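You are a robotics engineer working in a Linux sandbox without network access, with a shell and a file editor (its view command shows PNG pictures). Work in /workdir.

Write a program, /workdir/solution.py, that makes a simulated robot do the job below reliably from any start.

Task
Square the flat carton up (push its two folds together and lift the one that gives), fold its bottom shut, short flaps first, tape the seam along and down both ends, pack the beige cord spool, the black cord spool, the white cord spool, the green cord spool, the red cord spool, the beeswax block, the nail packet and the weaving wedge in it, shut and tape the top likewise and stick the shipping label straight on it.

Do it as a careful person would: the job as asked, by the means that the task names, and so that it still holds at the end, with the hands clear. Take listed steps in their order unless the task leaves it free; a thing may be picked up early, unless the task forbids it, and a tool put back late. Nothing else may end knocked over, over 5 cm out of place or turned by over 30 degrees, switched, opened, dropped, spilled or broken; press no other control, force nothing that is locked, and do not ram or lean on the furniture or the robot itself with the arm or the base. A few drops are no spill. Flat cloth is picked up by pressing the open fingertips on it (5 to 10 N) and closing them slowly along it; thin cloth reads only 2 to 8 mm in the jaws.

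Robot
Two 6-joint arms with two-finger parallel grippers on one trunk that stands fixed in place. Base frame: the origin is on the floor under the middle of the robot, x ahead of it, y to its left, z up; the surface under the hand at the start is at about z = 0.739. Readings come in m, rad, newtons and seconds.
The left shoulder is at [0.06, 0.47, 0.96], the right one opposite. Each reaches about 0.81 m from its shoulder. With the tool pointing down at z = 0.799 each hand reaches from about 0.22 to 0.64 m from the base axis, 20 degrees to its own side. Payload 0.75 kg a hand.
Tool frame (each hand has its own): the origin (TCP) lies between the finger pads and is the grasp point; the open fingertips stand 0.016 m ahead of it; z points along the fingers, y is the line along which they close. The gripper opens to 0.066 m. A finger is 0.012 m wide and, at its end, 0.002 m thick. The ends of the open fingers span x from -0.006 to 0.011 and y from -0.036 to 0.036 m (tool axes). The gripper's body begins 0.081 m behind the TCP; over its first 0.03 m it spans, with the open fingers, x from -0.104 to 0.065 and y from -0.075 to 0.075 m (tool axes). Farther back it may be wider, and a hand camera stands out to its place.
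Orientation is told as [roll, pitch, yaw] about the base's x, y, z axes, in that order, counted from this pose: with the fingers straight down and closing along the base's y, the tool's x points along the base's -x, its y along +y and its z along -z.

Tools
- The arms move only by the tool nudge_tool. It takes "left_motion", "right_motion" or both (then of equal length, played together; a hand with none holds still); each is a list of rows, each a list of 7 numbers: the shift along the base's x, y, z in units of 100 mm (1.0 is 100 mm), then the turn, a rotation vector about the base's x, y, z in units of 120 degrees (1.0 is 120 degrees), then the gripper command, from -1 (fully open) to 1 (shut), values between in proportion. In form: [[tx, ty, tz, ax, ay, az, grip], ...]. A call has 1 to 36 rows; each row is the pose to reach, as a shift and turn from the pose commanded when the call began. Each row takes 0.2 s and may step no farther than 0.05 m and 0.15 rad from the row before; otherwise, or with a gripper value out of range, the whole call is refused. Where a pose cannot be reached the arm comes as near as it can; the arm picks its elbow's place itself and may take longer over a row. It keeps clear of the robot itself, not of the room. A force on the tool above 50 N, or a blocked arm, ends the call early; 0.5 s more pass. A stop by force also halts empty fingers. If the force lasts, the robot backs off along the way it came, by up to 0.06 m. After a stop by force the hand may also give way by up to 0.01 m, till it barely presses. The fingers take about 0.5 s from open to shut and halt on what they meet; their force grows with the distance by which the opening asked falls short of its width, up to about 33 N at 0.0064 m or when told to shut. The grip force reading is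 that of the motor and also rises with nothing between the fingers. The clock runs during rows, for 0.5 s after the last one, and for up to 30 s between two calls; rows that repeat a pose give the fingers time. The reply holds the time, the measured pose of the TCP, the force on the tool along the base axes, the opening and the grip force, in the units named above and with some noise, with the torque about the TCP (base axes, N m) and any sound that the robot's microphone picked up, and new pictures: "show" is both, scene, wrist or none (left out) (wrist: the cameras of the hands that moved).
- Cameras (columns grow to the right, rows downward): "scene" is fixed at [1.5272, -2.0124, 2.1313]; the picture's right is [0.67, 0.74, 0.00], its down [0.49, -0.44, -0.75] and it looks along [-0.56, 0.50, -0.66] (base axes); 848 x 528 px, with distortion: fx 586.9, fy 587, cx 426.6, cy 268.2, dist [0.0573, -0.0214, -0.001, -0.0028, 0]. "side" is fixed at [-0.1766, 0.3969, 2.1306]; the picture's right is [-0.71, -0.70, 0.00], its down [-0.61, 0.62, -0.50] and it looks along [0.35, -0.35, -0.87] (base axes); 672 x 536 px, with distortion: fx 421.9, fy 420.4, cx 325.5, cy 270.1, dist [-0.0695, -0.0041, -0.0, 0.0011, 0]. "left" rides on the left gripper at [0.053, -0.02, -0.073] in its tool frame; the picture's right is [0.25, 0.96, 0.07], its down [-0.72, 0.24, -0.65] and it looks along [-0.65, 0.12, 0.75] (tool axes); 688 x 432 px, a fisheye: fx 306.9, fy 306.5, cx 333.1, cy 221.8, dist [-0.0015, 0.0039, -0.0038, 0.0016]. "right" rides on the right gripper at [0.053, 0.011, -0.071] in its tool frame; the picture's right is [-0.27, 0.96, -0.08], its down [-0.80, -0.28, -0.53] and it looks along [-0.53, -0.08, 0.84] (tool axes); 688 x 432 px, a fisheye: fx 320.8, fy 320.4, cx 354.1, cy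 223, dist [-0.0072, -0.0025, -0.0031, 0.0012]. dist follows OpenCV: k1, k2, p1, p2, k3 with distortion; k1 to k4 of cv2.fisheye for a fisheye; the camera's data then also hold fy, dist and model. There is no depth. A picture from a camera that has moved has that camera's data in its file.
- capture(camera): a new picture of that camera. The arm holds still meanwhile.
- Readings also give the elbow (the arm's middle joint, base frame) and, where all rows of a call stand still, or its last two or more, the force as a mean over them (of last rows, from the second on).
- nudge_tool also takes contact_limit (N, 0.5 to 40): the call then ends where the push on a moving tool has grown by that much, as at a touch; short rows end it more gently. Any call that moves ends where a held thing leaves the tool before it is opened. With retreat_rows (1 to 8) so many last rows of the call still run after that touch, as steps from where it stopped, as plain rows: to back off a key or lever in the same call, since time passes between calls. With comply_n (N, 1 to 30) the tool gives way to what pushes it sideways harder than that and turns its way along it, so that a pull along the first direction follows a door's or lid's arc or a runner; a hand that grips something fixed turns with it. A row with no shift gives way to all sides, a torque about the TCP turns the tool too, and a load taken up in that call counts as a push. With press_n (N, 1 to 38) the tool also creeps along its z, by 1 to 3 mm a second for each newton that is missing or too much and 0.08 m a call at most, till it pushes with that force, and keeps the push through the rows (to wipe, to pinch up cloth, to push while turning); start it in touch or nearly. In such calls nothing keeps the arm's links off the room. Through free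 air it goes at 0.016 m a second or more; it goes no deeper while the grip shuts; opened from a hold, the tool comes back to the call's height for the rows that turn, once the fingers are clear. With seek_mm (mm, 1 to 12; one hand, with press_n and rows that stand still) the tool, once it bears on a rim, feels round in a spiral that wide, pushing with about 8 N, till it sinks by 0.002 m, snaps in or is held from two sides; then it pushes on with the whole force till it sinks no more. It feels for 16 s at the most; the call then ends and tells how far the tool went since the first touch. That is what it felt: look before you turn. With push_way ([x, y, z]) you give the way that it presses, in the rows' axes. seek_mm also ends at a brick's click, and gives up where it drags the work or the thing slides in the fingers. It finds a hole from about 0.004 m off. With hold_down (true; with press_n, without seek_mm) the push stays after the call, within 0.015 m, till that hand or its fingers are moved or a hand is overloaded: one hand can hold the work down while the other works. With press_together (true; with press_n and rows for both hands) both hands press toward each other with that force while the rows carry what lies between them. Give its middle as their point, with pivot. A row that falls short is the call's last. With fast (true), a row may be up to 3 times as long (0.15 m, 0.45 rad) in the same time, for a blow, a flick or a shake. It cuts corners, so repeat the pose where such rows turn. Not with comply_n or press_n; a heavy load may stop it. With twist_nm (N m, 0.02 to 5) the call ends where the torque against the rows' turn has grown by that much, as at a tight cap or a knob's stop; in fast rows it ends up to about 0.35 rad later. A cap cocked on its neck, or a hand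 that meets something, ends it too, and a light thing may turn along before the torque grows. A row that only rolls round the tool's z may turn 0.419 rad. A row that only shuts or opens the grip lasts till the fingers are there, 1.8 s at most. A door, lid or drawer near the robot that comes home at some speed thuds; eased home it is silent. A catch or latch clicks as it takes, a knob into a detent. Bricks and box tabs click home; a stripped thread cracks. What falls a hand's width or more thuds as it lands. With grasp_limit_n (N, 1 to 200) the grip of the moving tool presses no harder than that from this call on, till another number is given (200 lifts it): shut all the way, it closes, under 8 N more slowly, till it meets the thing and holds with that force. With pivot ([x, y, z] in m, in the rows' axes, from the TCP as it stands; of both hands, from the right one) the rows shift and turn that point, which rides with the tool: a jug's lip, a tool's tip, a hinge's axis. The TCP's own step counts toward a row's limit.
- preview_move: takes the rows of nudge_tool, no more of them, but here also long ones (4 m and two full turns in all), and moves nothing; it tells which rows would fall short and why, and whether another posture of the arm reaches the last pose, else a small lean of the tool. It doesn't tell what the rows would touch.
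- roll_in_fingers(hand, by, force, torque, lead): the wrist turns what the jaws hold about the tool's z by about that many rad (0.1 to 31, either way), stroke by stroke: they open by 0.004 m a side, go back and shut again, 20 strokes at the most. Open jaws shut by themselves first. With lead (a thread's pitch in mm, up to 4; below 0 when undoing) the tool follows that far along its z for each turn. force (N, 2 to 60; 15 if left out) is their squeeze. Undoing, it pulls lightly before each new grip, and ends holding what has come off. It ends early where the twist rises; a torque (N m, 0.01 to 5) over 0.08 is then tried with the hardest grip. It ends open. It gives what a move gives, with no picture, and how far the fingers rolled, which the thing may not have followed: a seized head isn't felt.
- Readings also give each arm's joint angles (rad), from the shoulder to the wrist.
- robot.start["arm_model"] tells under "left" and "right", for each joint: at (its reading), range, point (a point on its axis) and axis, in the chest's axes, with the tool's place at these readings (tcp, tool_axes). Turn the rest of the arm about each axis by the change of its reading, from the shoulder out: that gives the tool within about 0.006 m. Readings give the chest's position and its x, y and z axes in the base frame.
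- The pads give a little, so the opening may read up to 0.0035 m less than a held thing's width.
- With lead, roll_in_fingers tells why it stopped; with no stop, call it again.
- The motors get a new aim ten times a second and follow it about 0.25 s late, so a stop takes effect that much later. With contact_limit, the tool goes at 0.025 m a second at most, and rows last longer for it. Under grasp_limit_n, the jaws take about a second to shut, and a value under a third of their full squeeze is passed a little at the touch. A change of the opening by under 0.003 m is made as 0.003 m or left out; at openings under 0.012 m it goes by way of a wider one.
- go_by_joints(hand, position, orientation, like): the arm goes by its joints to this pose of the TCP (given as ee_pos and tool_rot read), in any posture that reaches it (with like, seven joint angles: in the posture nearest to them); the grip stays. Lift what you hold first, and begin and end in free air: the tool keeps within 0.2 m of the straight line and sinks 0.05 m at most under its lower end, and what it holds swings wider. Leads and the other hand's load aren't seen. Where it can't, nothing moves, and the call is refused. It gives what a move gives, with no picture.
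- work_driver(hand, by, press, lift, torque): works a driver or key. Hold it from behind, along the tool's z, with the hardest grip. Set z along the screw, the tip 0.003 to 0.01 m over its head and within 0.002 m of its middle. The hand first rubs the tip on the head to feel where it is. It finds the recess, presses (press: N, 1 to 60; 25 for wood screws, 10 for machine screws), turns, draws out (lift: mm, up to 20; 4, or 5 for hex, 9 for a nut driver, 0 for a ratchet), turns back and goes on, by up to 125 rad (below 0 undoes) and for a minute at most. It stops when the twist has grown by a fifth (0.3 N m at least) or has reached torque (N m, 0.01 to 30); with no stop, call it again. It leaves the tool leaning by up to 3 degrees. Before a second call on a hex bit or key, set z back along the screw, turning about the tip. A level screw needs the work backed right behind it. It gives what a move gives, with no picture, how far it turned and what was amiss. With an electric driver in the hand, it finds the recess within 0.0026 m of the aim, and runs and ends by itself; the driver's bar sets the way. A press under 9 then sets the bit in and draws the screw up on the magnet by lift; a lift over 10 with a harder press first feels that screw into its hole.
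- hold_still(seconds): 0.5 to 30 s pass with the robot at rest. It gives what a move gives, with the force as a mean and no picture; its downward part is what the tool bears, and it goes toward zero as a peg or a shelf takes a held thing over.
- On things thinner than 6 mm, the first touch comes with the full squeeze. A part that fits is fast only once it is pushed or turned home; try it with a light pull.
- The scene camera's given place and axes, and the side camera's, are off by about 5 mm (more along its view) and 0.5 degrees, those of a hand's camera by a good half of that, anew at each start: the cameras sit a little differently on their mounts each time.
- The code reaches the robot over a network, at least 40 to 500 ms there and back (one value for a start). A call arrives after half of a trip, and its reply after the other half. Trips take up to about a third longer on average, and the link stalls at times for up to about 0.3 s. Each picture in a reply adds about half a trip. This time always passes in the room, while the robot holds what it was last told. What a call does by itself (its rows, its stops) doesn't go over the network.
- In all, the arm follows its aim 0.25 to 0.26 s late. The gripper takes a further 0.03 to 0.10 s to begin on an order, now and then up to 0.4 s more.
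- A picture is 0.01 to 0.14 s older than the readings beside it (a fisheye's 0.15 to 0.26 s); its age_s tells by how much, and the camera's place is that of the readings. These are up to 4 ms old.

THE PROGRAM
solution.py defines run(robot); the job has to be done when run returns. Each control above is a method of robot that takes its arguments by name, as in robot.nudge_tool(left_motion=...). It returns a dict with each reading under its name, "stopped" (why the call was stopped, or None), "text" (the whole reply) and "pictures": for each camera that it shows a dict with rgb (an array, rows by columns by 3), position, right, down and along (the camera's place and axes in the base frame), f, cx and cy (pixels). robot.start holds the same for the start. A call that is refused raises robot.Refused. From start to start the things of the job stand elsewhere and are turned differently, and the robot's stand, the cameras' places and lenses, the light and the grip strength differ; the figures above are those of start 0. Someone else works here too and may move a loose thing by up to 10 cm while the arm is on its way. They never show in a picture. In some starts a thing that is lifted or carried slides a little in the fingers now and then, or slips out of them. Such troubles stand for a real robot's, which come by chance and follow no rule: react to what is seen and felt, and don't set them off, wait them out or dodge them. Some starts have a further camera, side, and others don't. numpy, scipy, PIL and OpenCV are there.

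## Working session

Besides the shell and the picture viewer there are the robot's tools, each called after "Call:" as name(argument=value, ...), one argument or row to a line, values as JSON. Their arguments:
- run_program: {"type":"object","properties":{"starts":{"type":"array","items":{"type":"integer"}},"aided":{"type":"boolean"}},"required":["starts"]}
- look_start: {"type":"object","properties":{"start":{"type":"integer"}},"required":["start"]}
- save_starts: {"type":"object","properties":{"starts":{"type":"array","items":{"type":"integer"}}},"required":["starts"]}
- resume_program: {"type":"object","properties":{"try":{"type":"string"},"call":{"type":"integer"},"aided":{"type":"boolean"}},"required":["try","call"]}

Start 0 reads:
time: 0.0
left_ee_pos: [0.3337, 0.38, 1.0284]
left_tool_rot: [0.004, 0.012, 0.0]
left_wrist_force: [0.3, 0.7, -0.4]
left_ft_torque: [0.02, 0.02, -0.02]
left_finger_gap: 0.0661
left_finger_force: 0.1
left_joint angles: [0.318, -0.218, 0.0, 1.915, 0.002, 1.459, 0.316]
left_elbow: [0.053, 0.4721, 1.2661]
right_ee_pos: [0.2858, 0.0316, 0.9518]
right_tool_rot: [-0.016, 0.007, 0.004]
right_wrist_force: [0.4, -0.1, -0.1]
right_ft_torque: [-0.06, 0.01, 0.0]
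right_finger_gap: 0.0661
right_finger_force: 0.1
right_joint angles: [1.148, 0.785, 0.0, 0.712, 0.0, 1.662, 1.143]
right_elbow: [0.164, -0.238, 1.13]
chest position: [-0.0001, 0.0001, 0.9599]
chest axes: [[1.0, 0.0001, 0.0], [-0.0001, 1.0, 0.0], [0.0, 0.0, 1.0]]
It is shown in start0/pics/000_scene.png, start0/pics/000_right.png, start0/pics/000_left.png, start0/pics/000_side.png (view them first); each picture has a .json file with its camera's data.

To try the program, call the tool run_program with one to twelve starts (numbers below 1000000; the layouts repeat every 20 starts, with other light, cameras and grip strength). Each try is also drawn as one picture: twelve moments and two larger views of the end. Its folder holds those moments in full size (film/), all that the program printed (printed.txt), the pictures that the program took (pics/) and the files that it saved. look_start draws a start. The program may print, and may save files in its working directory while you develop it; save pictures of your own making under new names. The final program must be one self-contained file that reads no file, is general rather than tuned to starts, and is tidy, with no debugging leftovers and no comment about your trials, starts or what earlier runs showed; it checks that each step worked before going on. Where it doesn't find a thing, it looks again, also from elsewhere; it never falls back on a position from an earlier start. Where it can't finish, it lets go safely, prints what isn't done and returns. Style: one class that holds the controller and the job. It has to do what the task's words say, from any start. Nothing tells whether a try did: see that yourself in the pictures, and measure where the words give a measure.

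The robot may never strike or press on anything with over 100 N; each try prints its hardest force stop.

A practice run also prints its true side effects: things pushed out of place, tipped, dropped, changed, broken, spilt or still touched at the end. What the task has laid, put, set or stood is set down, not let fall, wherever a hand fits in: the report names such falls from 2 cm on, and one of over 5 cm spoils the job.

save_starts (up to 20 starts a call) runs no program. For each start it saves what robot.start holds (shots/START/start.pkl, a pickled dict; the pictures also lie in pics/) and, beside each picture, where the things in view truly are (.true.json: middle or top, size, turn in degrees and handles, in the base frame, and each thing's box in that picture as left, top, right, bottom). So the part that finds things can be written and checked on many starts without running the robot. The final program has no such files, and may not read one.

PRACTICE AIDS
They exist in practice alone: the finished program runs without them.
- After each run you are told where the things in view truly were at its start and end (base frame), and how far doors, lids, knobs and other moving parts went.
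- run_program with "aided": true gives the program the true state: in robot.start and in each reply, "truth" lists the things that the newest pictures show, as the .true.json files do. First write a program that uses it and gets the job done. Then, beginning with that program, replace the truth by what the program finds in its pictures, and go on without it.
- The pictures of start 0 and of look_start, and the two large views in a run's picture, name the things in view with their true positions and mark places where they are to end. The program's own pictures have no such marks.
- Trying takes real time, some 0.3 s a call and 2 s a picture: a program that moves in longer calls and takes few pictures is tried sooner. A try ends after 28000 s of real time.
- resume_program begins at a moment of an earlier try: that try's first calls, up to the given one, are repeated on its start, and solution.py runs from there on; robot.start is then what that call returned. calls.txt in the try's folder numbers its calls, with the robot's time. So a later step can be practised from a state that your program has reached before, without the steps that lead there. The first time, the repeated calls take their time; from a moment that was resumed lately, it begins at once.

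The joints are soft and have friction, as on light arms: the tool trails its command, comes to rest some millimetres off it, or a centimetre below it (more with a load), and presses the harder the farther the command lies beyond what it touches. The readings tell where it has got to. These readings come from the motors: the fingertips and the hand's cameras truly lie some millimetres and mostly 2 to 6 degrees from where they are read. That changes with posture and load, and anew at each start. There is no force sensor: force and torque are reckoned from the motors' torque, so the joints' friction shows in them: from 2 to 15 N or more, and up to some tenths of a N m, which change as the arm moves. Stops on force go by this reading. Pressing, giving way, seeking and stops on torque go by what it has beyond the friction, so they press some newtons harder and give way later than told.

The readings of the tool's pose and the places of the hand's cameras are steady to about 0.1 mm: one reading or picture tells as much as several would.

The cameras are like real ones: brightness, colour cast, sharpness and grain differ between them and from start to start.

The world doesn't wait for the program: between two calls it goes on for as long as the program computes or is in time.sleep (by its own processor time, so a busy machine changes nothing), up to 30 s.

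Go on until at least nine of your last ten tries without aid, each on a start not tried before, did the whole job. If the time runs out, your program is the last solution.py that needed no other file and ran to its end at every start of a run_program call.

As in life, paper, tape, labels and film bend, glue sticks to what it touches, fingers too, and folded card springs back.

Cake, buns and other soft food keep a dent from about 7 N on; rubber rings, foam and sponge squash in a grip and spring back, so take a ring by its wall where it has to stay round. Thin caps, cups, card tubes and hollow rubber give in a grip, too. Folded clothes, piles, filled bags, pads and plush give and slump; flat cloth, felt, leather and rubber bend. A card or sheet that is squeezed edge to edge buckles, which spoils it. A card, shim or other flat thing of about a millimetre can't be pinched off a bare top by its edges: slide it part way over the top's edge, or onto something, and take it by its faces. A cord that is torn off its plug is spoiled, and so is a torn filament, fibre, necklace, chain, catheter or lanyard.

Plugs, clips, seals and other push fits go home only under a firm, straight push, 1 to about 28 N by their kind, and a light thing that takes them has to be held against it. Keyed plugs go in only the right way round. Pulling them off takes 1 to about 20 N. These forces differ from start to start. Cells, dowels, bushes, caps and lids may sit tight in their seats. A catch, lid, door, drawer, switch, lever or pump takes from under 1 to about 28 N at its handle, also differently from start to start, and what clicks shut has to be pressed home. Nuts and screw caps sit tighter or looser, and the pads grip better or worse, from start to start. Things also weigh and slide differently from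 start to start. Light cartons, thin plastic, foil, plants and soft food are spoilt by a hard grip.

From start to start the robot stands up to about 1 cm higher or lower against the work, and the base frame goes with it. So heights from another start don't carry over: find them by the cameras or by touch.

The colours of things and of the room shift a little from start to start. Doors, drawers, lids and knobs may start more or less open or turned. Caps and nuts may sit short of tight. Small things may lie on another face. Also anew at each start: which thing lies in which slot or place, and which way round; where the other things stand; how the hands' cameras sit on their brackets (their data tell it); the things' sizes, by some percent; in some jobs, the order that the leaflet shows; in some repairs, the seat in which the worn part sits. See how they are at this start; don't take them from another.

```bash
cd /workdir; ls -laR . | head -50; cat start0/pics/*.json; nproc; free -g; python3 -V; pip list 2>/dev/null
```

```text
.:
total 16
drwxr-xr-x  4 agent agent 4096 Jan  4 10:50 .
drwxr-xr-x 22 root  root  4096 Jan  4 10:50 ..
drwxr-xr-x  2 agent agent 4096 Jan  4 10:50 pics
drwxr-xr-x  3 agent agent 4096 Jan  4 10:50 start0

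./pics:
total 8
drwxr-xr-x 2 agent agent 4096 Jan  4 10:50 .
drwxr-xr-x 4 agent agent 4096 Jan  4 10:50 ..

./start0:
total 12
drwxr-xr-x 3 agent agent 4096 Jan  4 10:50 .
drwxr-xr-x 4 agent agent 4096 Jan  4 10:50 ..
drwxr-xr-x 2 agent agent 4096 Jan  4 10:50 pics

./start0/pics:
total 1972
drwxr-xr-x 2 agent agent   4096 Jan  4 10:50 .
drwxr-xr-x 3 agent agent   4096 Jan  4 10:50 ..
-rw-r--r-- 1 agent agent    274 Jan  1  1970 000_left.json
-rw-r--r-- 1 agent agent 391135 Jan  1  1970 000_left.png
-rw-r--r-- 1 agent agent    275 Jan  1  1970 000_right.json
-rw-r--r-- 1 agent agent 365744 Jan  1  1970 000_right.png
-rw-r--r-- 1 agent agent    275 Jan  1  1970 000_scene.json
-rw-r--r-- 1 agent agent 668135 Jan  1  1970 000_scene.png
-rw-r--r-- 1 agent agent    276 Jan  1  1970 000_side.json
-rw-r--r-- 1 agent agent 560339 Jan  1  1970 000_side.png
{"position": [0.282, 0.3583, 1.1012], "right": [-0.2544, 0.9651, -0.0638], "down": [0.7259, 0.2341, 0.6467], "along": [0.639, 0.1182, -0.7601], "f": 306.9, "cx": 333.1, "cy": 221.8, "fy": 306.5, "dist": [-0.0015, 0.0039, -0.0038, 0.0016], "model": "fisheye", "age_s": 0.189}{"position": [0.2335, 0.0449, 1.024], "right": [0.2705, 0.9604, 0.0658], "down": [0.8079, -0.2636, 0.527], "along": [0.5236, -0.0894, -0.8473], "f": 320.8, "cx": 354.1, "cy": 223.0, "fy": 320.4, "dist": [-0.0072, -0.0025, -0.0031, 0.0012], "model": "fisheye", "age_s": 0.233}{"position": [1.5272, -2.0124, 2.1313], "right": [0.6682, 0.744, 0.0], "down": [0.4918, -0.4417, -0.7504], "along": [-0.5583, 0.5014, -0.661], "f": 586.9, "cx": 426.6, "cy": 268.2, "fy": 587.0, "dist": [0.0573, -0.0214, -0.001, -0.0028, 0], "model": "radial", "age_s": 0.024}{"position": [-0.1766, 0.3969, 2.1306], "right": [-0.7108, -0.7033, 0.0], "down": [-0.6096, 0.616, -0.4989], "along":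 [0.3509, -0.3547, -0.8666], "f": 421.9, "cx": 325.5, "cy": 270.1, "fy": 420.4, "dist": [-0.0695, -0.0041, -0.0, 0.0011, 0], "model": "radial", "age_s": 0.024}2
               total        used        free      shared  buff/cache   available
Mem:               3           0           3           0           0           3
Swap:              0           0           0
Python 3.13.15
```

View /workdir/start0/pics/000_scene.png

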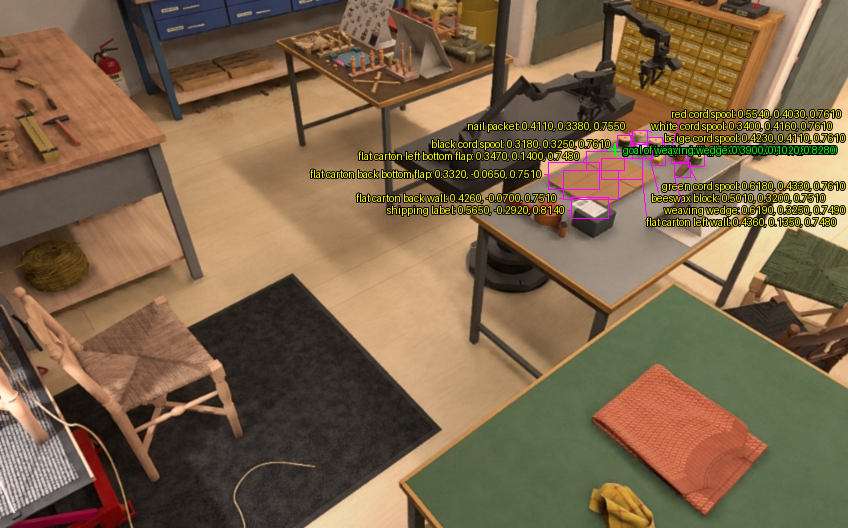

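View /workdir/start0/pics/000_side.png

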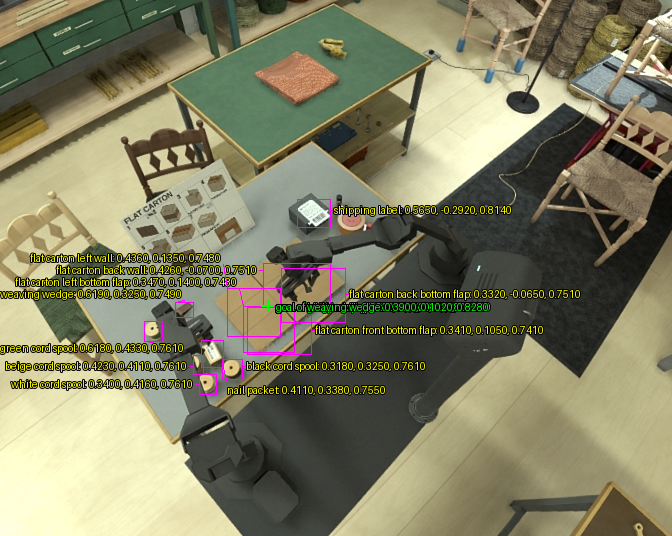

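View /workdir/start0/pics/000_left.png

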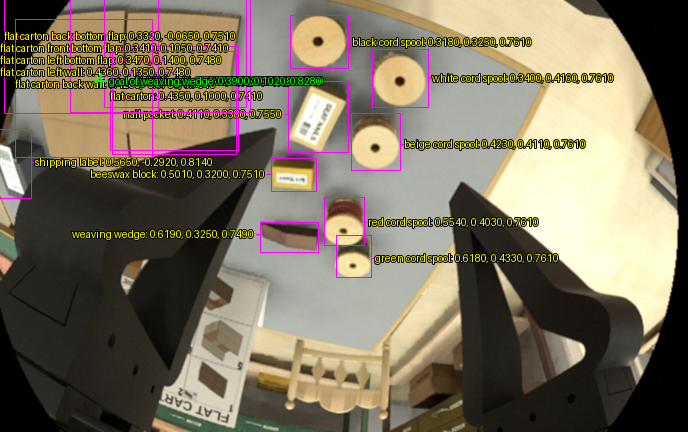

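View /workdir/start0/pics/000_right.png

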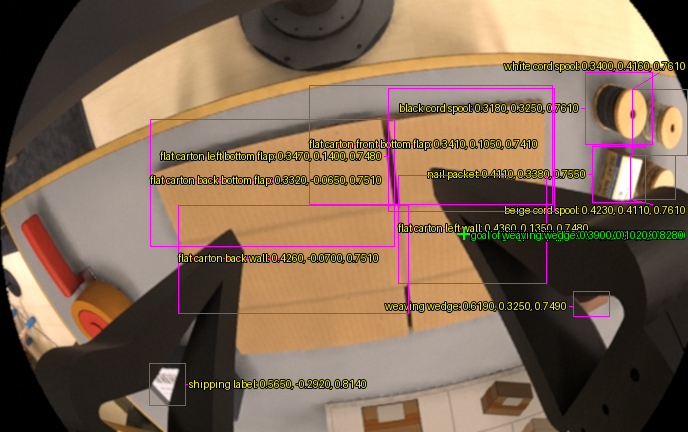

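Call:
save_starts(
  starts=[0,1,2,3,4,5,6,7,8,9,10,11,12,13,14,15,16,17,18,19],
)

```text
shots/0: start.pkl, pics/000_scene.true.json, pics/000_right.true.json, pics/000_left.true.json, pics/000_side.true.json
shots/1: start.pkl, pics/000_scene.true.json, pics/000_right.true.json, pics/000_left.true.json, pics/000_side.true.json
shots/2: start.pkl, pics/000_scene.true.json, pics/000_right.true.json, pics/000_left.true.json, pics/000_side.true.json
shots/3: start.pkl, pics/000_scene.true.json, pics/000_right.true.json, pics/000_left.true.json, pics/000_side.true.json
shots/4: start.pkl, pics/000_scene.true.json, pics/000_right.true.json, pics/000_left.true.json, pics/000_side.true.json
shots/5: start.pkl, pics/000_scene.true.json, pics/000_right.true.json, pics/000_left.true.json, pics/000_side.true.json
shots/6: start.pkl, pics/000_scene.true.json, pics/000_right.true.json, pics/000_left.true.json, pics/000_side.true.json
shots/7: start.pkl, pics/000_scene.true.json, pics/000_right.true.json, pics/000_left.true.json, pics/000_side.true.json
shots/8: start.pkl, pics/000_scene.true.json, pics/000_right.true.json, pics/000_left.true.json, pics/000_side.true.json
shots/9: start.pkl, pics/000_scene.true.json, pics/000_right.true.json, pics/000_left.true.json, pics/000_side.true.json
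shots/10: start.pkl, pics/000_scene.true.json, pics/000_right.true.json, pics/000_left.true.json, pics/000_side.true.json
shots/11: start.pkl, pics/000_scene.true.json, pics/000_right.true.json, pics/000_left.true.json, pics/000_side.true.json
shots/12: start.pkl, pics/000_scene.true.json, pics/000_right.true.json, pics/000_left.true.json, pics/000_side.true.json
shots/13: start.pkl, pics/000_scene.true.json, pics/000_right.true.json, pics/000_left.true.json, pics/000_side.true.json
shots/14: start.pkl, pics/000_scene.true.json, pics/000_right.true.json, pics/000_left.true.json, pics/000_side.true.json
shots/15: start.pkl, pics/000_scene.true.json, pics/000_right.true.json, pics/000_left.true.json, pics/000_side.true.json
shots/16: start.pkl, pics/000_scene.true.json, pics/000_right.true.json, pics/000_left.true.json, pics/000_side.true.json
shots/17: start.pkl, pics/000_scene.true.json, pics/000_right.true.json, pics/000_left.true.json, pics/000_side.true.json
shots/18: start.pkl, pics/000_scene.true.json, pics/000_right.true.json, pics/000_left.true.json, pics/000_side.true.json
shots/19: start.pkl, pics/000_scene.true.json, pics/000_right.true.json, pics/000_left.true.json, pics/000_side.true.json
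```

```bash
cd /workdir; ls shots/0 shots/0/pics; cat shots/0/pics/000_side.true.json; echo; python3 -c "
import pickle
s=pickle.load(open('shots/0/start.pkl','rb'))
for k,v in s.items():
    if k=='pictures':
        for c,p in v.items(): print(c,{a:(b if a!='rgb' else b.shape) for a,b in p.items()})
    else: print(k,v)
"; python3 -c "
import pkgutil
print([m.name for m in pkgutil.iter_modules() if 'site-packages' in str(m.module_finder)])"; which gcc g++ cc
```

```text
shots/0:
pics
start.pkl

shots/0/pics:
000_left.json
000_left.png
000_left.true.json
000_right.json
000_right.png
000_right.true.json
000_scene.json
000_scene.png
000_scene.true.json
000_side.json
000_side.png
000_side.true.json
{"time_s": 0.0, "things": [{"name": "flat carton", "centre": [0.435, 0.1, 0.741], "size": [0.24, 0.101, 0.004], "yaw": -93.0, "tilt": 0, "foot_top_z": [0.739, 0.743]}, {"name": "beige cord spool", "centre": [0.423, 0.411, 0.761], "size": [0.054, 0.054, 0.045], "yaw": -72.0, "tilt": 0, "foot_top_z": [0.739, 0.784], "box": [193, 355, 203, 374]}, {"name": "flat carton inside", "top": [0.39, 0.102, 0.828], "size": [0.228, 0.158], "yaw": -93.0}, {"name": "black cord spool", "centre": [0.318, 0.325, 0.761], "size": [0.054, 0.054, 0.045], "yaw": -52.0, "tilt": 0, "foot_top_z": [0.739, 0.784], "box": [222, 359, 242, 379]}, {"name": "white cord spool", "centre": [0.34, 0.416, 0.761], "size": [0.054, 0.054, 0.045], "yaw": 34.0, "tilt": 0, "foot_top_z": [0.739, 0.784], "box": [199, 374, 216, 394]}, {"name": "green cord spool", "centre": [0.618, 0.433, 0.761], "size": [0.054, 0.054, 0.045], "yaw": 58.0, "tilt": 0, "foot_top_z": [0.739, 0.784], "box": [144, 321, 162, 341]}, {"name": "red cord spool", "centre": [0.554, 0.403, 0.761], "size": [0.054, 0.054, 0.045], "yaw": 98.0, "tilt": 0, "foot_top_z":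 [0.739, 0.784]}, {"name": "beeswax block", "centre": [0.501, 0.32, 0.751], "size": [0.056, 0.033, 0.024], "yaw": -81.0, "tilt": 0, "foot_top_z": [0.739, 0.763]}, {"name": "nail packet", "centre": [0.411, 0.338, 0.755], "size": [0.072, 0.043, 0.031], "yaw": -13.0, "tilt": 0, "foot_top_z": [0.739, 0.771], "box": [201, 340, 223, 367]}, {"name": "weaving wedge", "centre": [0.619, 0.325, 0.749], "size": [0.094, 0.029, 0.02], "yaw": -83.0, "tilt": 0, "foot_top_z": [0.739, 0.759], "box": [175, 302, 193, 317]}, {"name": "shipping label", "centre": [0.565, -0.292, 0.814], "size": [0.076, 0.114, 0.0], "yaw": -93.0, "tilt": 0, "foot_top_z": [0.814, 0.815], "box": [297, 199, 330, 227]}, {"name": "flat carton back bottom flap", "centre": [0.332, -0.065, 0.751], "handles": [[0.295, -0.102, 0.751]], "moves": "turns", "axis": [-0.05, -1.0, 0.0], "pivot": [0.375, -0.067, 0.751], "now": 0.0, "shut_open": [90.0, 0.0], "box": [281, 268, 345, 322]}, {"name": "flat carton front bottom flap", "centre": [0.341, 0.105, 0.741], "handles": [[0.308, 0.145, 0.741]], "moves": "turns", "axis": [0.05, 1.0, 0.0], "pivot": [0.384, 0.102, 0.741], "now": 0.0, "shut_open": [90.0, 0.0], "box": [247, 307, 311, 354]}, {"name": "flat carton left bottom flap", "centre": [0.347, 0.14, 0.748], "handles": [[0.31, 0.114, 0.749]], "moves": "turns", "axis": [-0.05, -1.0, 0.03], "pivot": [0.39, 0.137, 0.748], "now": 0.0, "shut_open": [90.0, 0.0], "box": [243, 306, 294, 352]}, {"name": "flat carton back wall", "centre": [0.426, -0.07, 0.751], "moves": "turns", "axis": [-1.0, 0.05, 0.0], "pivot": [0.42, -0.19, 0.749], "now": 178.0, "shut_open": [90.0, 0.0], "box": [263, 263, 330, 307]}, {"name": "flat carton left wall", "centre": [0.436, 0.135, 0.748], "moves": "turns", "axis": [-1.0, 0.05, 0.0], "pivot": [0.432, 0.05,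 0.749], "now": 2.0, "shut_open": [90.0, 0.0], "box": [227, 288, 280, 336]}]}
stopped None
text time: 0.0
left_ee_pos: [0.3337, 0.38, 1.0284]
left_tool_rot: [0.004, 0.012, 0.0]
left_wrist_force: [0.3, 0.7, -0.4]
left_ft_torque: [0.02, 0.02, -0.02]
left_finger_gap: 0.0661
left_finger_force: 0.1
left_joint angles: [0.318, -0.218, 0.0, 1.915, 0.002, 1.459, 0.316]
left_elbow: [0.053, 0.4721, 1.2661]
right_ee_pos: [0.2858, 0.0316, 0.9518]
right_tool_rot: [-0.016, 0.007, 0.004]
right_wrist_force: [0.4, -0.1, -0.1]
right_ft_torque: [-0.06, 0.01, 0.0]
right_finger_gap: 0.0661
right_finger_force: 0.1
right_joint angles: [1.148, 0.785, 0.0, 0.712, 0.0, 1.662, 1.143]
right_elbow: [0.164, -0.238, 1.13]
chest position: [-0.0001, 0.0001, 0.9599]
chest axes: [[1.0, 0.0001, 0.0], [-0.0001, 1.0, 0.0], [0.0, 0.0, 1.0]]
time 0.0
left_ee_pos [0.3337, 0.38, 1.0284]
left_tool_rot [0.004, 0.012, 0.0]
left_wrist_force [0.3, 0.7, -0.4]
left_ft_torque [0.02, 0.02, -0.02]
left_finger_gap 0.0661
left_finger_force 0.1
left_joint angles [0.318, -0.218, 0.0, 1.915, 0.002, 1.459, 0.316]
left_elbow [0.053, 0.4721, 1.2661]
right_ee_pos [0.2858, 0.0316, 0.9518]
right_tool_rot [-0.016, 0.007, 0.004]
right_wrist_force [0.4, -0.1, -0.1]
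right_ft_torque [-0.06, 0.01, 0.0]
right_finger_gap 0.0661
right_finger_force 0.1
right_joint angles [1.148, 0.785, 0.0, 0.712, 0.0, 1.662, 1.143]
right_elbow [0.164, -0.238, 1.13]
chest position [-0.0001, 0.0001, 0.9599]
chest axes [[1.0, 0.0001, 0.0], [-0.0001, 1.0, 0.0], [0.0, 0.0, 1.0]]
scene {'position': array([ 1.5272, -2.0124,  2.1313]), 'right': array([0.6682, 0.744 , 0.    ]), 'down': array([ 0.4918, -0.4417, -0.7504]), 'along': array([-0.5583,  0.5014, -0.661 ]), 'f': 586.9, 'cx': 426.6, 'cy': 268.2, 'fy': 587.0, 'dist': array([ 0.0573, -0.0214, -0.001 , -0.0028,  0.    ]), 'model': 'radial', 'age_s': 0.024, 'rgb': (528, 848, 3)}
right {'position': array([0.2335, 0.0449, 1.024 ]), 'right': array([0.2705, 0.9604, 0.0658]), 'down': array([ 0.8079, -0.2636,  0.527 ]), 'along': array([ 0.5236, -0.0894, -0.8473]), 'f': 320.8, 'cx': 354.1, 'cy': 223.0, 'fy': 320.4, 'dist': array([-0.0072, -0.0025, -0.0031,  0.0012]), 'model': 'fisheye', 'age_s': 0.233, 'rgb': (432, 688, 3)}
left {'position': array([0.282 , 0.3583, 1.1012]), 'right': array([-0.2544,  0.9651, -0.0638]), 'down': array([0.7259, 0.2341, 0.6467]), 'along': array([ 0.639 ,  0.1182, -0.7601]), 'f': 306.9, 'cx': 333.1, 'cy': 221.8, 'fy': 306.5, 'dist': array([-0.0015,  0.0039, -0.0038,  0.0016]), 'model': 'fisheye', 'age_s': 0.189, 'rgb': (432, 688, 3)}
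side {'position': array([-0.1766,  0.3969,  2.1306]), 'right': array([-0.7108, -0.7033,  0.    ]), 'down': array([-0.6096,  0.616 , -0.4989]), 'along': array([ 0.3509, -0.3547, -0.8666]), 'f': 421.9, 'cx': 325.5, 'cy': 270.1, 'fy': 420.4, 'dist': array([-0.0695, -0.0041, -0.    ,  0.0011,  0.    ]), 'model': 'radial', 'age_s': 0.024, 'rgb': (536, 672, 3)}
arm_model {'left': {'at': [0.31713, -0.21852, 0.0, 1.91515, 0.00157, 1.45892, 0.31573], 'range': [[-3.05433, 3.05433], [-1.81514, 1.22173], [0.0, 0.0], [0.03491, 3.10669], [-3.05433, 3.05433], [-1.8326, 2.19911], [-3.05433, 3.05433]], 'point': [[0.06, 0.47, -0.048], [0.06, 0.47, 0.0], [0.06, 0.47, 0.0], [0.0534, 0.4722, 0.3058], [0.242, 0.4103, 0.2807], [0.3362, 0.3793, 0.2681], [0.3348, 0.3796, 0.1634]], 'axis': [[0.0, 0.0, -1.0], [0.3119, 0.9501, 0.0], [0.0, 0.0, 0.0], [0.3119, 0.9501, 0.0], [-0.9426, 0.3094, 0.1255], [0.3117, 0.9502, -0.0016], [0.0138, -0.0029, 0.9999]], 'slides': [False, False, False, False, False, False, False], 'tcp': [0.3335, 0.3799, 0.0684], 'tool_axes': [[-0.9999, 0.0004, 0.013], [0.0004, 1.0, 0.0029], [-0.013, 0.0029, -0.9999]]}, 'right': {'at': [1.14773, 0.78627, 0.0, 0.71227, -0.00017, 1.66068, 1.14284], 'range': [[-3.05433, 3.05433], [-1.81514, 1.22173], [0.0, 0.0], [0.03491, 3.10669], [-3.05433, 3.05433], [-1.8326, 2.19911], [-3.05433, 3.05433]], 'point': [[0.06, -0.47, -0.0481], [0.06, -0.47, 0.0], [0.06, -0.47, 0.0], [0.1644, -0.238, 0.1698], [0.2463, -0.0562, 0.1843], [0.2873, 0.0348, 0.1915], [0.2866, 0.0331, 0.0868]], 'axis': [[0.0, 0.0, 1.0], [-0.9118, 0.4106, 0.0], [0.0, 0.0, 0.0], [-0.9118, 0.4106, 0.0], [0.4095, 0.9094, 0.0723], [-0.9118, 0.4106, -0.0001], [-0.0071, -0.0161, -0.9998]], 'slides': [False, False, False, False, False, False, False], 'tcp': [0.286, 0.0316, -0.0082], 'tool_axes':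 [[-1.0, -0.0039, 0.0064], [-0.004, 0.9999, -0.0161], [-0.0063, -0.0161, -0.9999]]}}
['OpenGL', 'PIL', 'absl', 'etils', 'fsspec', 'glfw', 'importlib_resources', 'mujoco', 'numpy', 'scipy', 'typing_extensions', 'zipp']which: no gcc in (/usr/local/sbin:/usr/local/bin:/usr/sbin:/usr/bin:/sbin:/bin)
which: no g++ in (/usr/local/sbin:/usr/local/bin:/usr/sbin:/usr/bin:/sbin:/bin)
which: no cc in (/usr/local/sbin:/usr/local/bin:/usr/sbin:/usr/bin:/sbin:/bin)
```

```bash
cd /workdir; python3 - <<'E'
import json,pickle,glob
for i in [0,1,4]:
    T={}
    for f in glob.glob(f'shots/{i}/pics/*.true.json'):
        for t in json.load(open(f))['things']:
            T[t['name']]=t
    print('==',i)
    for n,t in T.items():
        if 'carton' in n: print('  ',t)
for i in range(20):
    s=pickle.load(open(f'shots/{i}/start.pkl','rb'))
    print(i,s['left_ee_pos'],s['right_ee_pos'],[(c,p['position'].round(2).tolist(),p['rgb'].shape[:2],p['f']) for c,p in s['pictures'].items() if c in('scene','side')])
E
python3 - <<'E'
import cv2,numpy as np
im=cv2.imread('/workdir/shots/0/pics/000_side.png')[150:430,100:400]
cv2.imwrite('/workdir/pics/a.png',cv2.resize(im,None,fx=4,fy=4,interpolation=cv2.INTER_CUBIC))
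ims=[cv2.imread(f'/workdir/shots/{i}/pics/000_right.png') for i in range(6)]
cv2.imwrite('/workdir/pics/b.png',np.vstack([np.hstack(ims[i:i+2]) for i in (0,2,4)]))
E
```

```text
== 0
   {'name': 'flat carton', 'centre': [0.435, 0.1, 0.741], 'size': [0.24, 0.101, 0.004], 'yaw': -93.0, 'tilt': 0, 'foot_top_z': [0.739, 0.743], 'box': [110, 46, 238, 150]}
   {'name': 'flat carton inside', 'top': [0.39, 0.102, 0.828], 'size': [0.228, 0.158], 'yaw': -93.0}
   {'name': 'flat carton back bottom flap', 'centre': [0.332, -0.065, 0.751], 'handles': [[0.295, -0.102, 0.751]], 'moves': 'turns', 'axis': [-0.05, -1.0, 0.0], 'pivot': [0.375, -0.067, 0.751], 'now': 0.0, 'shut_open': [90.0, 0.0], 'box': [4, -38, 158, 113]}
   {'name': 'flat carton front bottom flap', 'centre': [0.341, 0.105, 0.741], 'handles': [[0.308, 0.145, 0.741]], 'moves': 'turns', 'axis': [0.05, 1.0, 0.0], 'pivot': [0.384, 0.102, 0.741], 'now': 0.0, 'shut_open': [90.0, 0.0], 'box': [70, -29, 250, 112]}
   {'name': 'flat carton left bottom flap', 'centre': [0.347, 0.14, 0.748], 'handles': [[0.31, 0.114, 0.749]], 'moves': 'turns', 'axis': [-0.05, -1.0, 0.03], 'pivot': [0.39, 0.137, 0.748], 'now': 0.0, 'shut_open': [90.0, 0.0], 'box': [104, -14, 246, 107]}
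   {'name': 'flat carton back wall', 'centre': [0.426, -0.07, 0.751], 'moves': 'turns', 'axis': [-1.0, 0.05, 0.0], 'pivot': [0.42, -0.19, 0.749], 'now': 178.0, 'shut_open': [90.0, 0.0], 'box': [15, 19, 152, 157]}
   {'name': 'flat carton left wall', 'centre': [0.436, 0.135, 0.748], 'moves': 'turns', 'axis': [-1.0, 0.05, 0.0], 'pivot': [0.432, 0.05, 0.749], 'now': 2.0, 'shut_open': [90.0, 0.0], 'box': [112, 51, 236, 154]}
== 1
   {'name': 'flat carton', 'centre': [0.407, 0.149, 0.74], 'size': [0.24, 0.101, 0.004], 'yaw': -83.0, 'tilt': 0, 'foot_top_z': [0.738, 0.741], 'box': [206, 36, 234, 127]}
   {'name': 'flat carton inside', 'top': [0.363, 0.143, 0.826], 'size': [0.228, 0.158], 'yaw': -83.0}
   {'name': 'flat carton back bottom flap', 'centre': [0.335, -0.031, 0.749], 'handles': [[0.305, -0.074, 0.749]], 'moves': 'turns', 'axis': [0.12, -0.99, 0.0], 'pivot': [0.378, -0.026, 0.749], 'now': 0.0, 'shut_open': [90.0, 0.0], 'box': [-10, -29, 123, 103]}
   {'name': 'flat carton front bottom flap', 'centre': [0.314, 0.137, 0.74], 'handles': [[0.275, 0.172, 0.74]], 'moves': 'turns', 'axis': [-0.12, 0.99, 0.0], 'pivot': [0.357, 0.143, 0.74], 'now': 0.0, 'shut_open': [90.0, 0.0], 'box': [66, -48, 235, 76]}
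   {'name': 'flat carton back wall', 'centre': [0.428, -0.02, 0.749], 'moves': 'turns', 'axis': [-0.99, -0.12, 0.0], 'pivot': [0.443, -0.139, 0.748], 'now': 178.0, 'shut_open': [90.0, 0.0], 'box': [-9, 35, 127, 158]}
   {'name': 'flat carton left bottom flap', 'centre': [0.314, 0.173, 0.747], 'handles': [[0.283, 0.141, 0.747]], 'moves': 'turns', 'axis': [0.12, -0.99, 0.03], 'pivot': [0.357, 0.178, 0.747], 'now': 0.0, 'shut_open': [90.0, 0.0], 'box': [67, -46, 234, 78]}
   {'name': 'flat carton left wall', 'centre': [0.403, 0.184, 0.747], 'moves': 'turns', 'axis': [-0.99, -0.12, 0.0], 'pivot': [0.413, 0.099, 0.748], 'now': 2.0, 'shut_open': [90.0, 0.0], 'box': [82, 30, 234, 140]}
== 4
   {'name': 'flat carton', 'centre': [0.46, 0.073, 0.732], 'size': [0.24, 0.101, 0.004], 'yaw': -108.0, 'tilt': 0, 'foot_top_z': [0.731, 0.734], 'box': [10, -27, 170, 163]}
   {'name': 'flat carton inside', 'top': [0.417, 0.087, 0.819], 'size': [0.228, 0.158], 'yaw': -108.0}
   {'name': 'flat carton back bottom flap', 'centre': [0.318, -0.059, 0.742], 'handles': [[0.273, -0.086, 0.742]], 'moves': 'turns', 'axis': [-0.31, -0.95, 0.0], 'pivot': [0.359, -0.073, 0.742], 'now': 0.0, 'shut_open': [90.0, 0.0], 'box': [-16, -91, 93, 50]}
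   {'name': 'flat carton front bottom flap', 'centre': [0.37, 0.102, 0.732], 'handles': [[0.349, 0.15, 0.732]], 'moves': 'turns', 'axis': [0.31, 0.95, 0.0], 'pivot': [0.411, 0.089, 0.732], 'now': 0.0, 'shut_open': [90.0, 0.0], 'box': [-25, -127, 216, 117]}
   {'name': 'flat carton back wall', 'centre': [0.407, -0.089, 0.742], 'moves': 'turns', 'axis': [-0.95, 0.31, 0.0], 'pivot': [0.37, -0.203, 0.74], 'now': 178.0, 'shut_open': [90.0, 0.0], 'box': [-33, -36, 71, 121]}
   {'name': 'flat carton left bottom flap', 'centre': [0.385, 0.134, 0.739], 'handles': [[0.344, 0.119, 0.74]], 'moves': 'turns', 'axis': [-0.31, -0.95, 0.03], 'pivot': [0.426, 0.121, 0.739], 'now': 0.0, 'shut_open': [90.0, 0.0], 'box': [11, -95, 200, 106]}
   {'name': 'flat carton left wall', 'centre': [0.471, 0.106, 0.739], 'moves': 'turns', 'axis': [-0.95, 0.31, 0.0], 'pivot': [0.444, 0.026, 0.741], 'now': 2.0, 'shut_open': [90.0, 0.0], 'box': [11, -20, 165, 162]}
0 [0.3337, 0.38, 1.0284] [0.2858, 0.0316, 0.9518] [('scene', [1.53, -2.01, 2.13], (528, 848), 586.9), ('side', [-0.18, 0.4, 2.13], (536, 672), 421.9)]
1 [0.3535, 0.3934, 1.0187] [0.287, 0.0195, 0.9485] [('scene', [-0.68, 1.76, 2.32], (528, 848), 718.0), ('side', [-0.17, 0.25, 2.33], (536, 672), 435.6)]
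2 [0.3028, 0.4351, 0.9798] [0.286, 0.0265, 0.9501] [('scene', [-0.44, 0.16, 2.23], (528, 848), 604.4), ('side', [1.64, -0.34, 2.23], (536, 672), 408.4)]
3 [0.3072, 0.3966, 1.0569] [0.2845, 0.0405, 0.9528] [('scene', [-0.24, 0.41, 2.17], (528, 848), 604.9), ('side', [0.98, 0.28, 2.17], (536, 672), 521.7)]
4 [0.4216, 0.4123, 0.9737] [0.287, 0.0032, 0.9433] [('scene', [-1.08, 0.67, 1.92], (528, 848), 520.7), ('side', [-0.23, 0.72, 1.74], (536, 672), 375.0)]
5 [0.3762, 0.4133, 0.9755] [0.2857, 0.0321, 0.9475] [('scene', [0.03, 0.89, 2.12], (528, 848), 654.8), ('side', [-0.68, 0.56, 1.69], (536, 672), 340.3)]
6 [0.306, 0.3564, 1.0259] [0.3512, -0.0157, 0.9558] [('scene', [-0.42, 0.29, 2.22], (528, 848), 483.1), ('side', [1.63, -1.22, 2.22], (536, 672), 402.5)]
7 [0.3182, 0.3079, 1.081] [0.3515, -0.0042, 0.9547] [('scene', [-0.62, 0.46, 1.84], (528, 848), 442.9), ('side', [0.05, 1.24, 2.26], (536, 672), 647.8)]
8 [0.3394, 0.3671, 1.0077] [0.3517, -0.0003, 0.9556] [('scene', [-0.79, 0.14, 2.04], (528, 848), 437.7), ('side', [-0.2, 0.41, 2.04], (536, 672), 458.9)]
9 [0.3661, 0.4037, 1.0191] [0.2862, 0.0289, 0.9503] [('scene', [-0.36, 1.29, 2.14], (528, 848), 732.4), ('side', [-0.84, 0.34, 1.75], (536, 672), 343.1)]
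10 [0.3377, 0.381, 0.9949] [0.3519, 0.008, 0.951] [('scene', [-0.59, 0.21, 2.12], (528, 848), 503.4), ('side', [-0.02, 0.58, 1.94], (536, 672), 520.0)]
11 [0.3544, 0.3892, 1.0734] [0.2857, 0.0367, 0.9463] [('scene', [-0.74, 0.06, 2.09], (528, 848), 453.8), ('side', [-0.12, 0.12, 2.32], (536, 672), 344.9)]
12 [0.3296, 0.3591, 0.9943] [0.2871, 0.0148, 0.9966] [('scene', [-0.9, 0.34, 1.73], (528, 848), 398.9), ('side', [1.03, 0.16, 2.12], (536, 672), 461.0)]
13 [0.3919, 0.3489, 0.9954] [0.2879, -0.0166, 1.0421] [('scene', [-0.75, 0.45, 2.34], (528, 848), 580.6), ('side', [-0.06, 0.67, 2.34], (536, 672), 603.2)]
14 [0.3246, 0.3138, 1.0637] [0.3522, 0.0083, 0.9541] [('scene', [1.38, -0.12, 2.14], (528, 848), 558.0), ('side', [-1.1, 0.29, 2.28], (536, 672), 424.8)]
15 [0.3664, 0.4464, 0.9829] [0.2881, 0.0013, 0.9941] [('scene', [-0.18, 0.3, 2.19], (528, 848), 475.9), ('side', [0.99, 0.23, 2.19], (536, 672), 351.3)]
16 [0.3334, 0.3965, 1.0268] [0.2846, 0.0352, 0.9526] [('scene', [0.01, 0.37, 2.17], (528, 848), 444.3), ('side', [-0.73, 0.45, 1.72], (536, 672), 342.7)]
17 [0.3179, 0.3164, 1.0299] [0.2862, 0.0164, 0.9424] [('scene', [0.04, 0.52, 1.94], (528, 848), 545.9), ('side', [1.33, 0.2, 1.94], (536, 672), 412.2)]
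18 [0.3454, 0.4634, 1.0329] [0.2868, 0.0119, 0.9436] [('scene', [-0.08, 0.32, 2.24], (528, 848), 435.5), ('side', [-0.28, 1.41, 2.02], (536, 672), 647.8)]
19 [0.3909, 0.4358, 0.9801] [0.2854, 0.0356, 0.9507] [('scene', [0.85, 0.07, 2.31], (528, 848), 487.6), ('side', [-0.22, 0.18, 2.31], (536, 672), 353.6)]
```

View /workdir/pics/a.png

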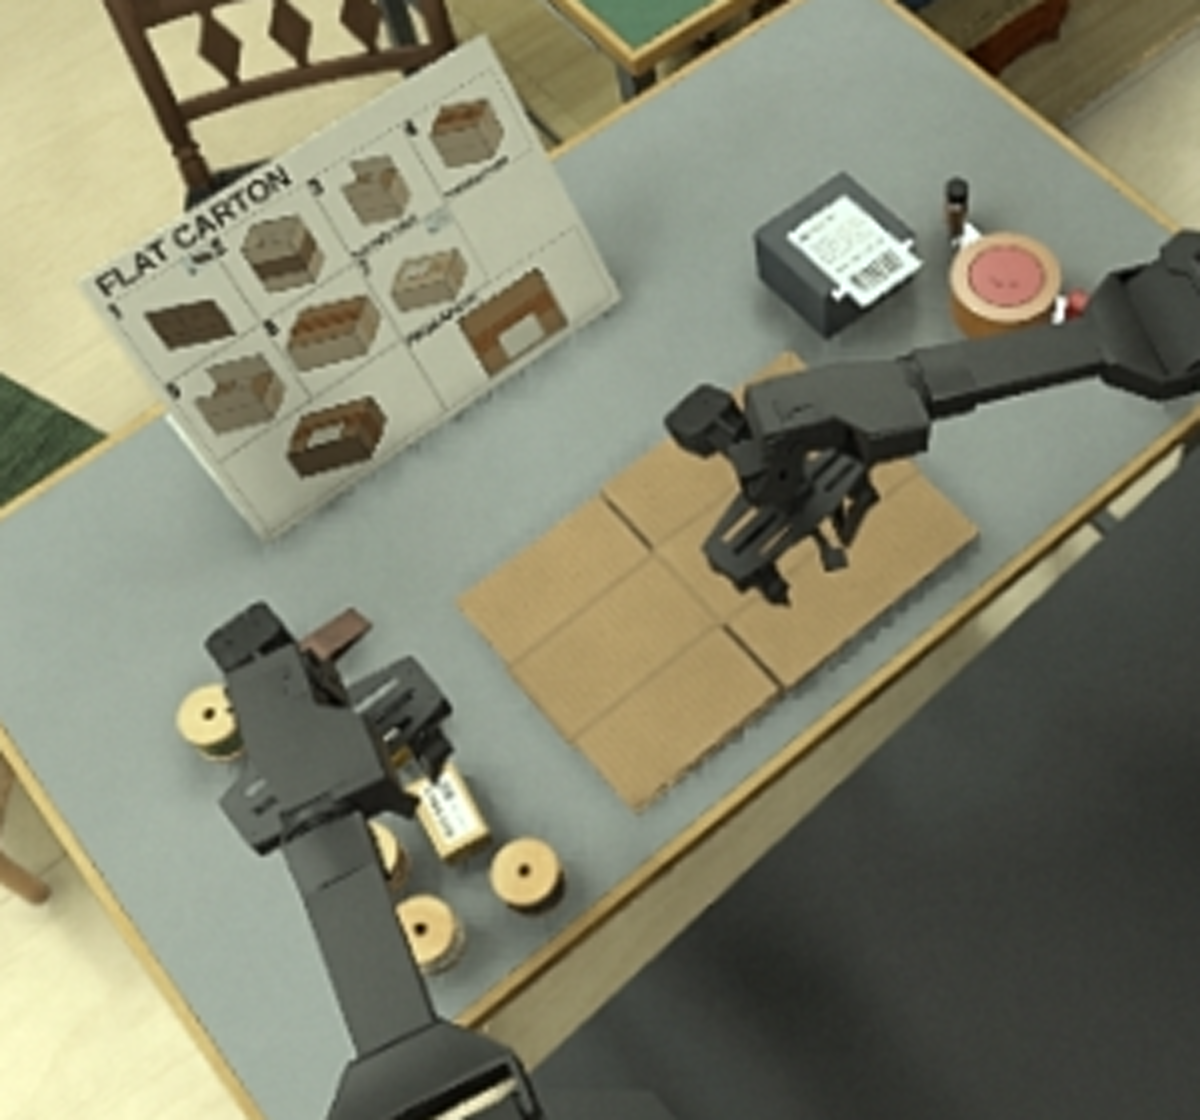

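View /workdir/pics/b.png

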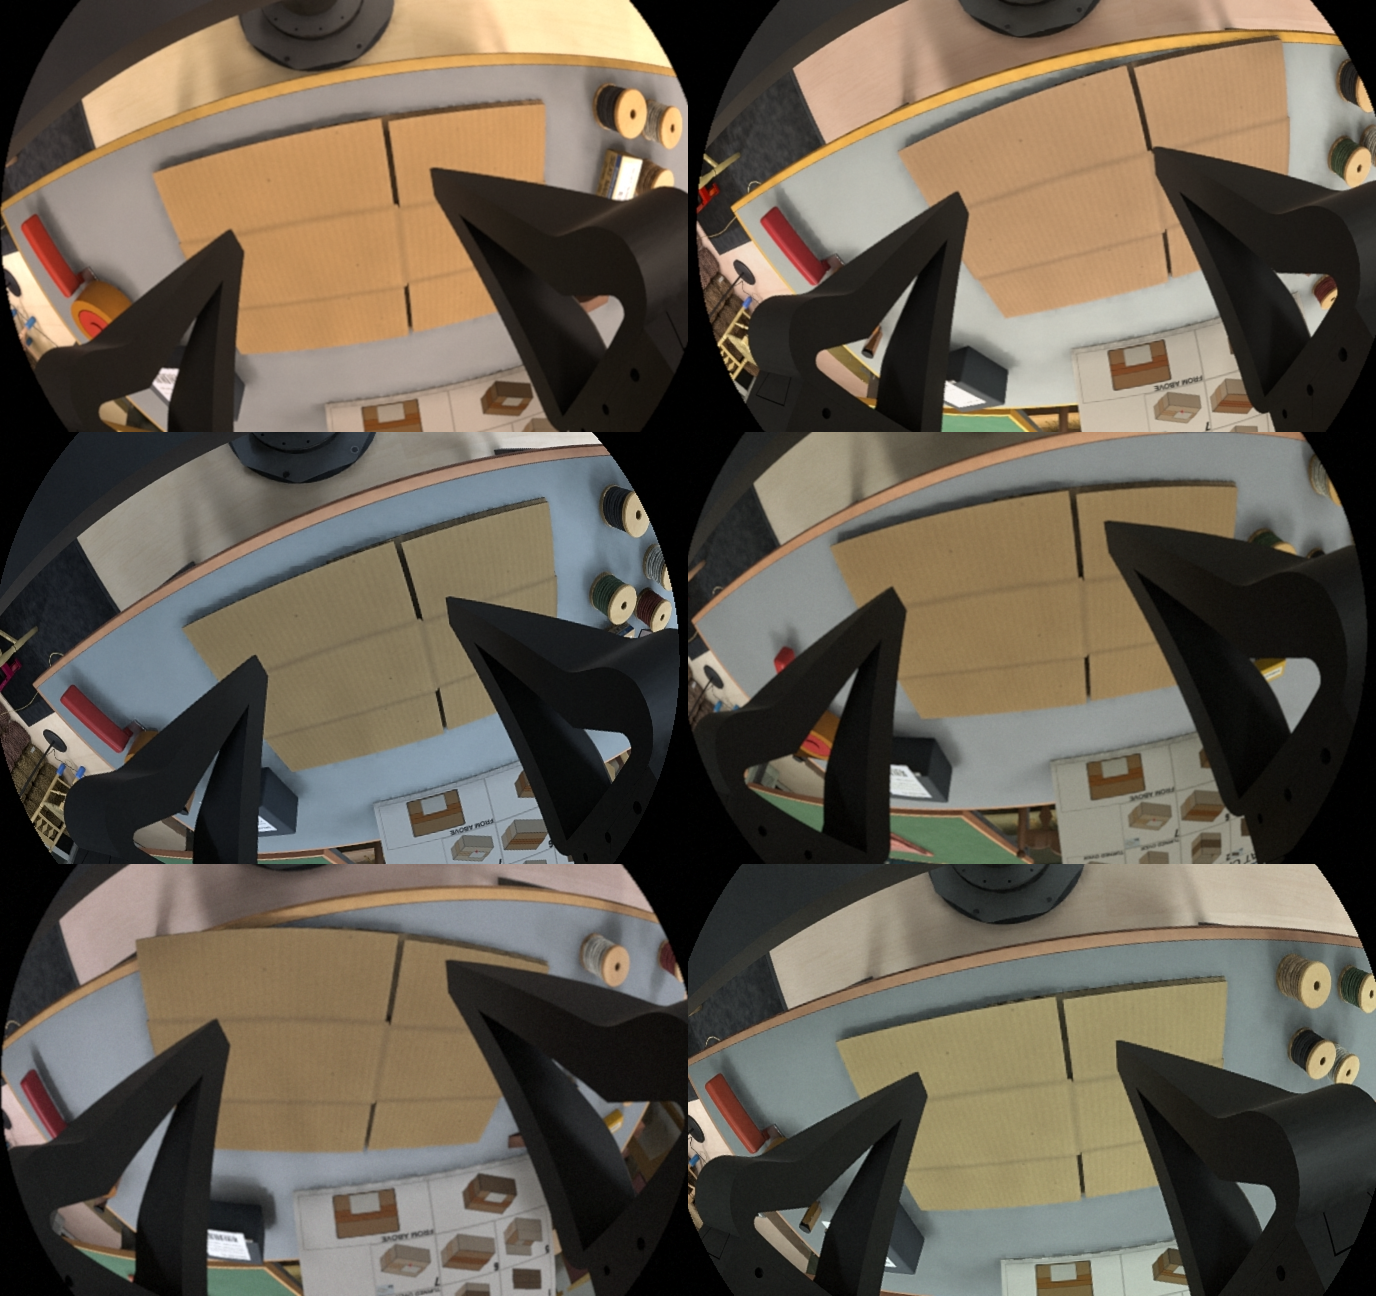

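```bash
mkdir -p /workdir/dev; cd /workdir; cat > dev/base0.py <<'E'
import numpy as np, cv2, pickle, os
from scipy.spatial.transform import Rotation as Rot
np.set_printoptions(precision=4,suppress=True,linewidth=160)
DOWN=np.diag([-1.,1.,-1.])
def rpy(r,p,y): return Rot.from_euler('xyz',[r,p,y],degrees=True).as_matrix()@DOWN
class B:
    def __init__(s,robot):
        s.r=robot; s.o=robot.start; s.cmd={}; s.g={'left':-1,'right':-1}
        for h in s.g: s.cmd[h]=s.pose(h)
    def pose(s,h,o=None):
        o=o or s.o
        return np.array(o[h+'_ee_pos']),Rot.from_euler('xyz',o[h+'_tool_rot']).as_matrix()@DOWN
    def move(s,step=0.04,hold=0,**kw):
        goals={h:kw.pop(h) for h in ('left','right') if h in kw}
        n=1
        for h,g in goals.items():
            p0,R0=s.cmd[h]
            n=max(n,int(np.ceil(np.linalg.norm(g[0]-p0)/step)),int(np.ceil(Rot.from_matrix(g[1]@R0.T).magnitude()/0.14)))
        args={}
        for h,g in goals.items():
            p0,R0=s.cmd[h]
            if len(g)>2: s.g[h]=g[2]
            d=np.array(g[0])-p0; w=Rot.from_matrix(g[1]@R0.T).as_rotvec()
            rows=[list(d*i/n*10)+list(w*i/n/np.radians(120))+[s.g[h]] for i in range(1,n+1)]
            args[h+'_motion']=rows+[rows[-1]]*hold
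            s.cmd[h]=(np.array(g[0],float),g[1])
        s.o=s.r.nudge_tool(**args,**kw)
        for h in goals:
            p,R=s.pose(h)
            print(h,'t',s.o['time'],'cmd',s.cmd[h][0],'err',(p-s.cmd[h][0])*1000,np.degrees(Rot.from_matrix(R@s.cmd[h][1].T).as_rotvec()),'F',s.o[h+'_wrist_force'],'q',s.o[h+'_joint angles'],s.o['stopped'])
        return s.o
E
cat dev/base0.py > solution.py; cat >> solution.py <<'E'
def run(robot):
    print(os.getcwd(), os.listdir('.'), [a for a in dir(robot) if not a.startswith('_')])
    b=B(robot)
    b.move(left=([.45,.25,1.0],rpy(0,-35,-10)),right=([.35,-.15,1.0],rpy(0,0,0)))
    print(b.o['text'])
    o=robot.capture(camera='left'); print(o.keys()); print(o['text'])
    b.move(left=([.62,.22,.92],rpy(0,-30,-10)),right=([.33,-.40,.98],rpy(0,10,0)))
    robot.capture(camera='left');robot.capture(camera='right')
    b.move(left=([.62,.05,.92],rpy(0,-30,-10)),right=([.38,-.40,.88],rpy(0,25,0)))
    robot.capture(camera='left');robot.capture(camera='right')
    b.move(left=([.4,.25,1.0],rpy(0,0,0)),right=([.47,-.40,.88],rpy(0,25,0)))
    robot.capture(camera='right')
    b.move(right=([.50,-.29,.88],rpy(0,10,0)))
    robot.capture(camera='right')
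    b.move(right=([.42,-.26,.88],rpy(0,-20,0)))
    b.move(right=([.44,-.26,.82],rpy(0,-35,0)))
    robot.capture(camera='right')
    b.move(right=([.35,-.4,1.05],rpy(0,0,0)))
    b.move(left=([.42,-.1,.9],rpy(0,-30,-75)))
    robot.capture(camera='left')
    b.move(left=([.42,-.2,.83],rpy(0,-45,-75)))
    o=robot.capture(camera='left')
    print(o.get('truth'))
    robot.capture(camera='side')
E
```

```text
(no output)
```

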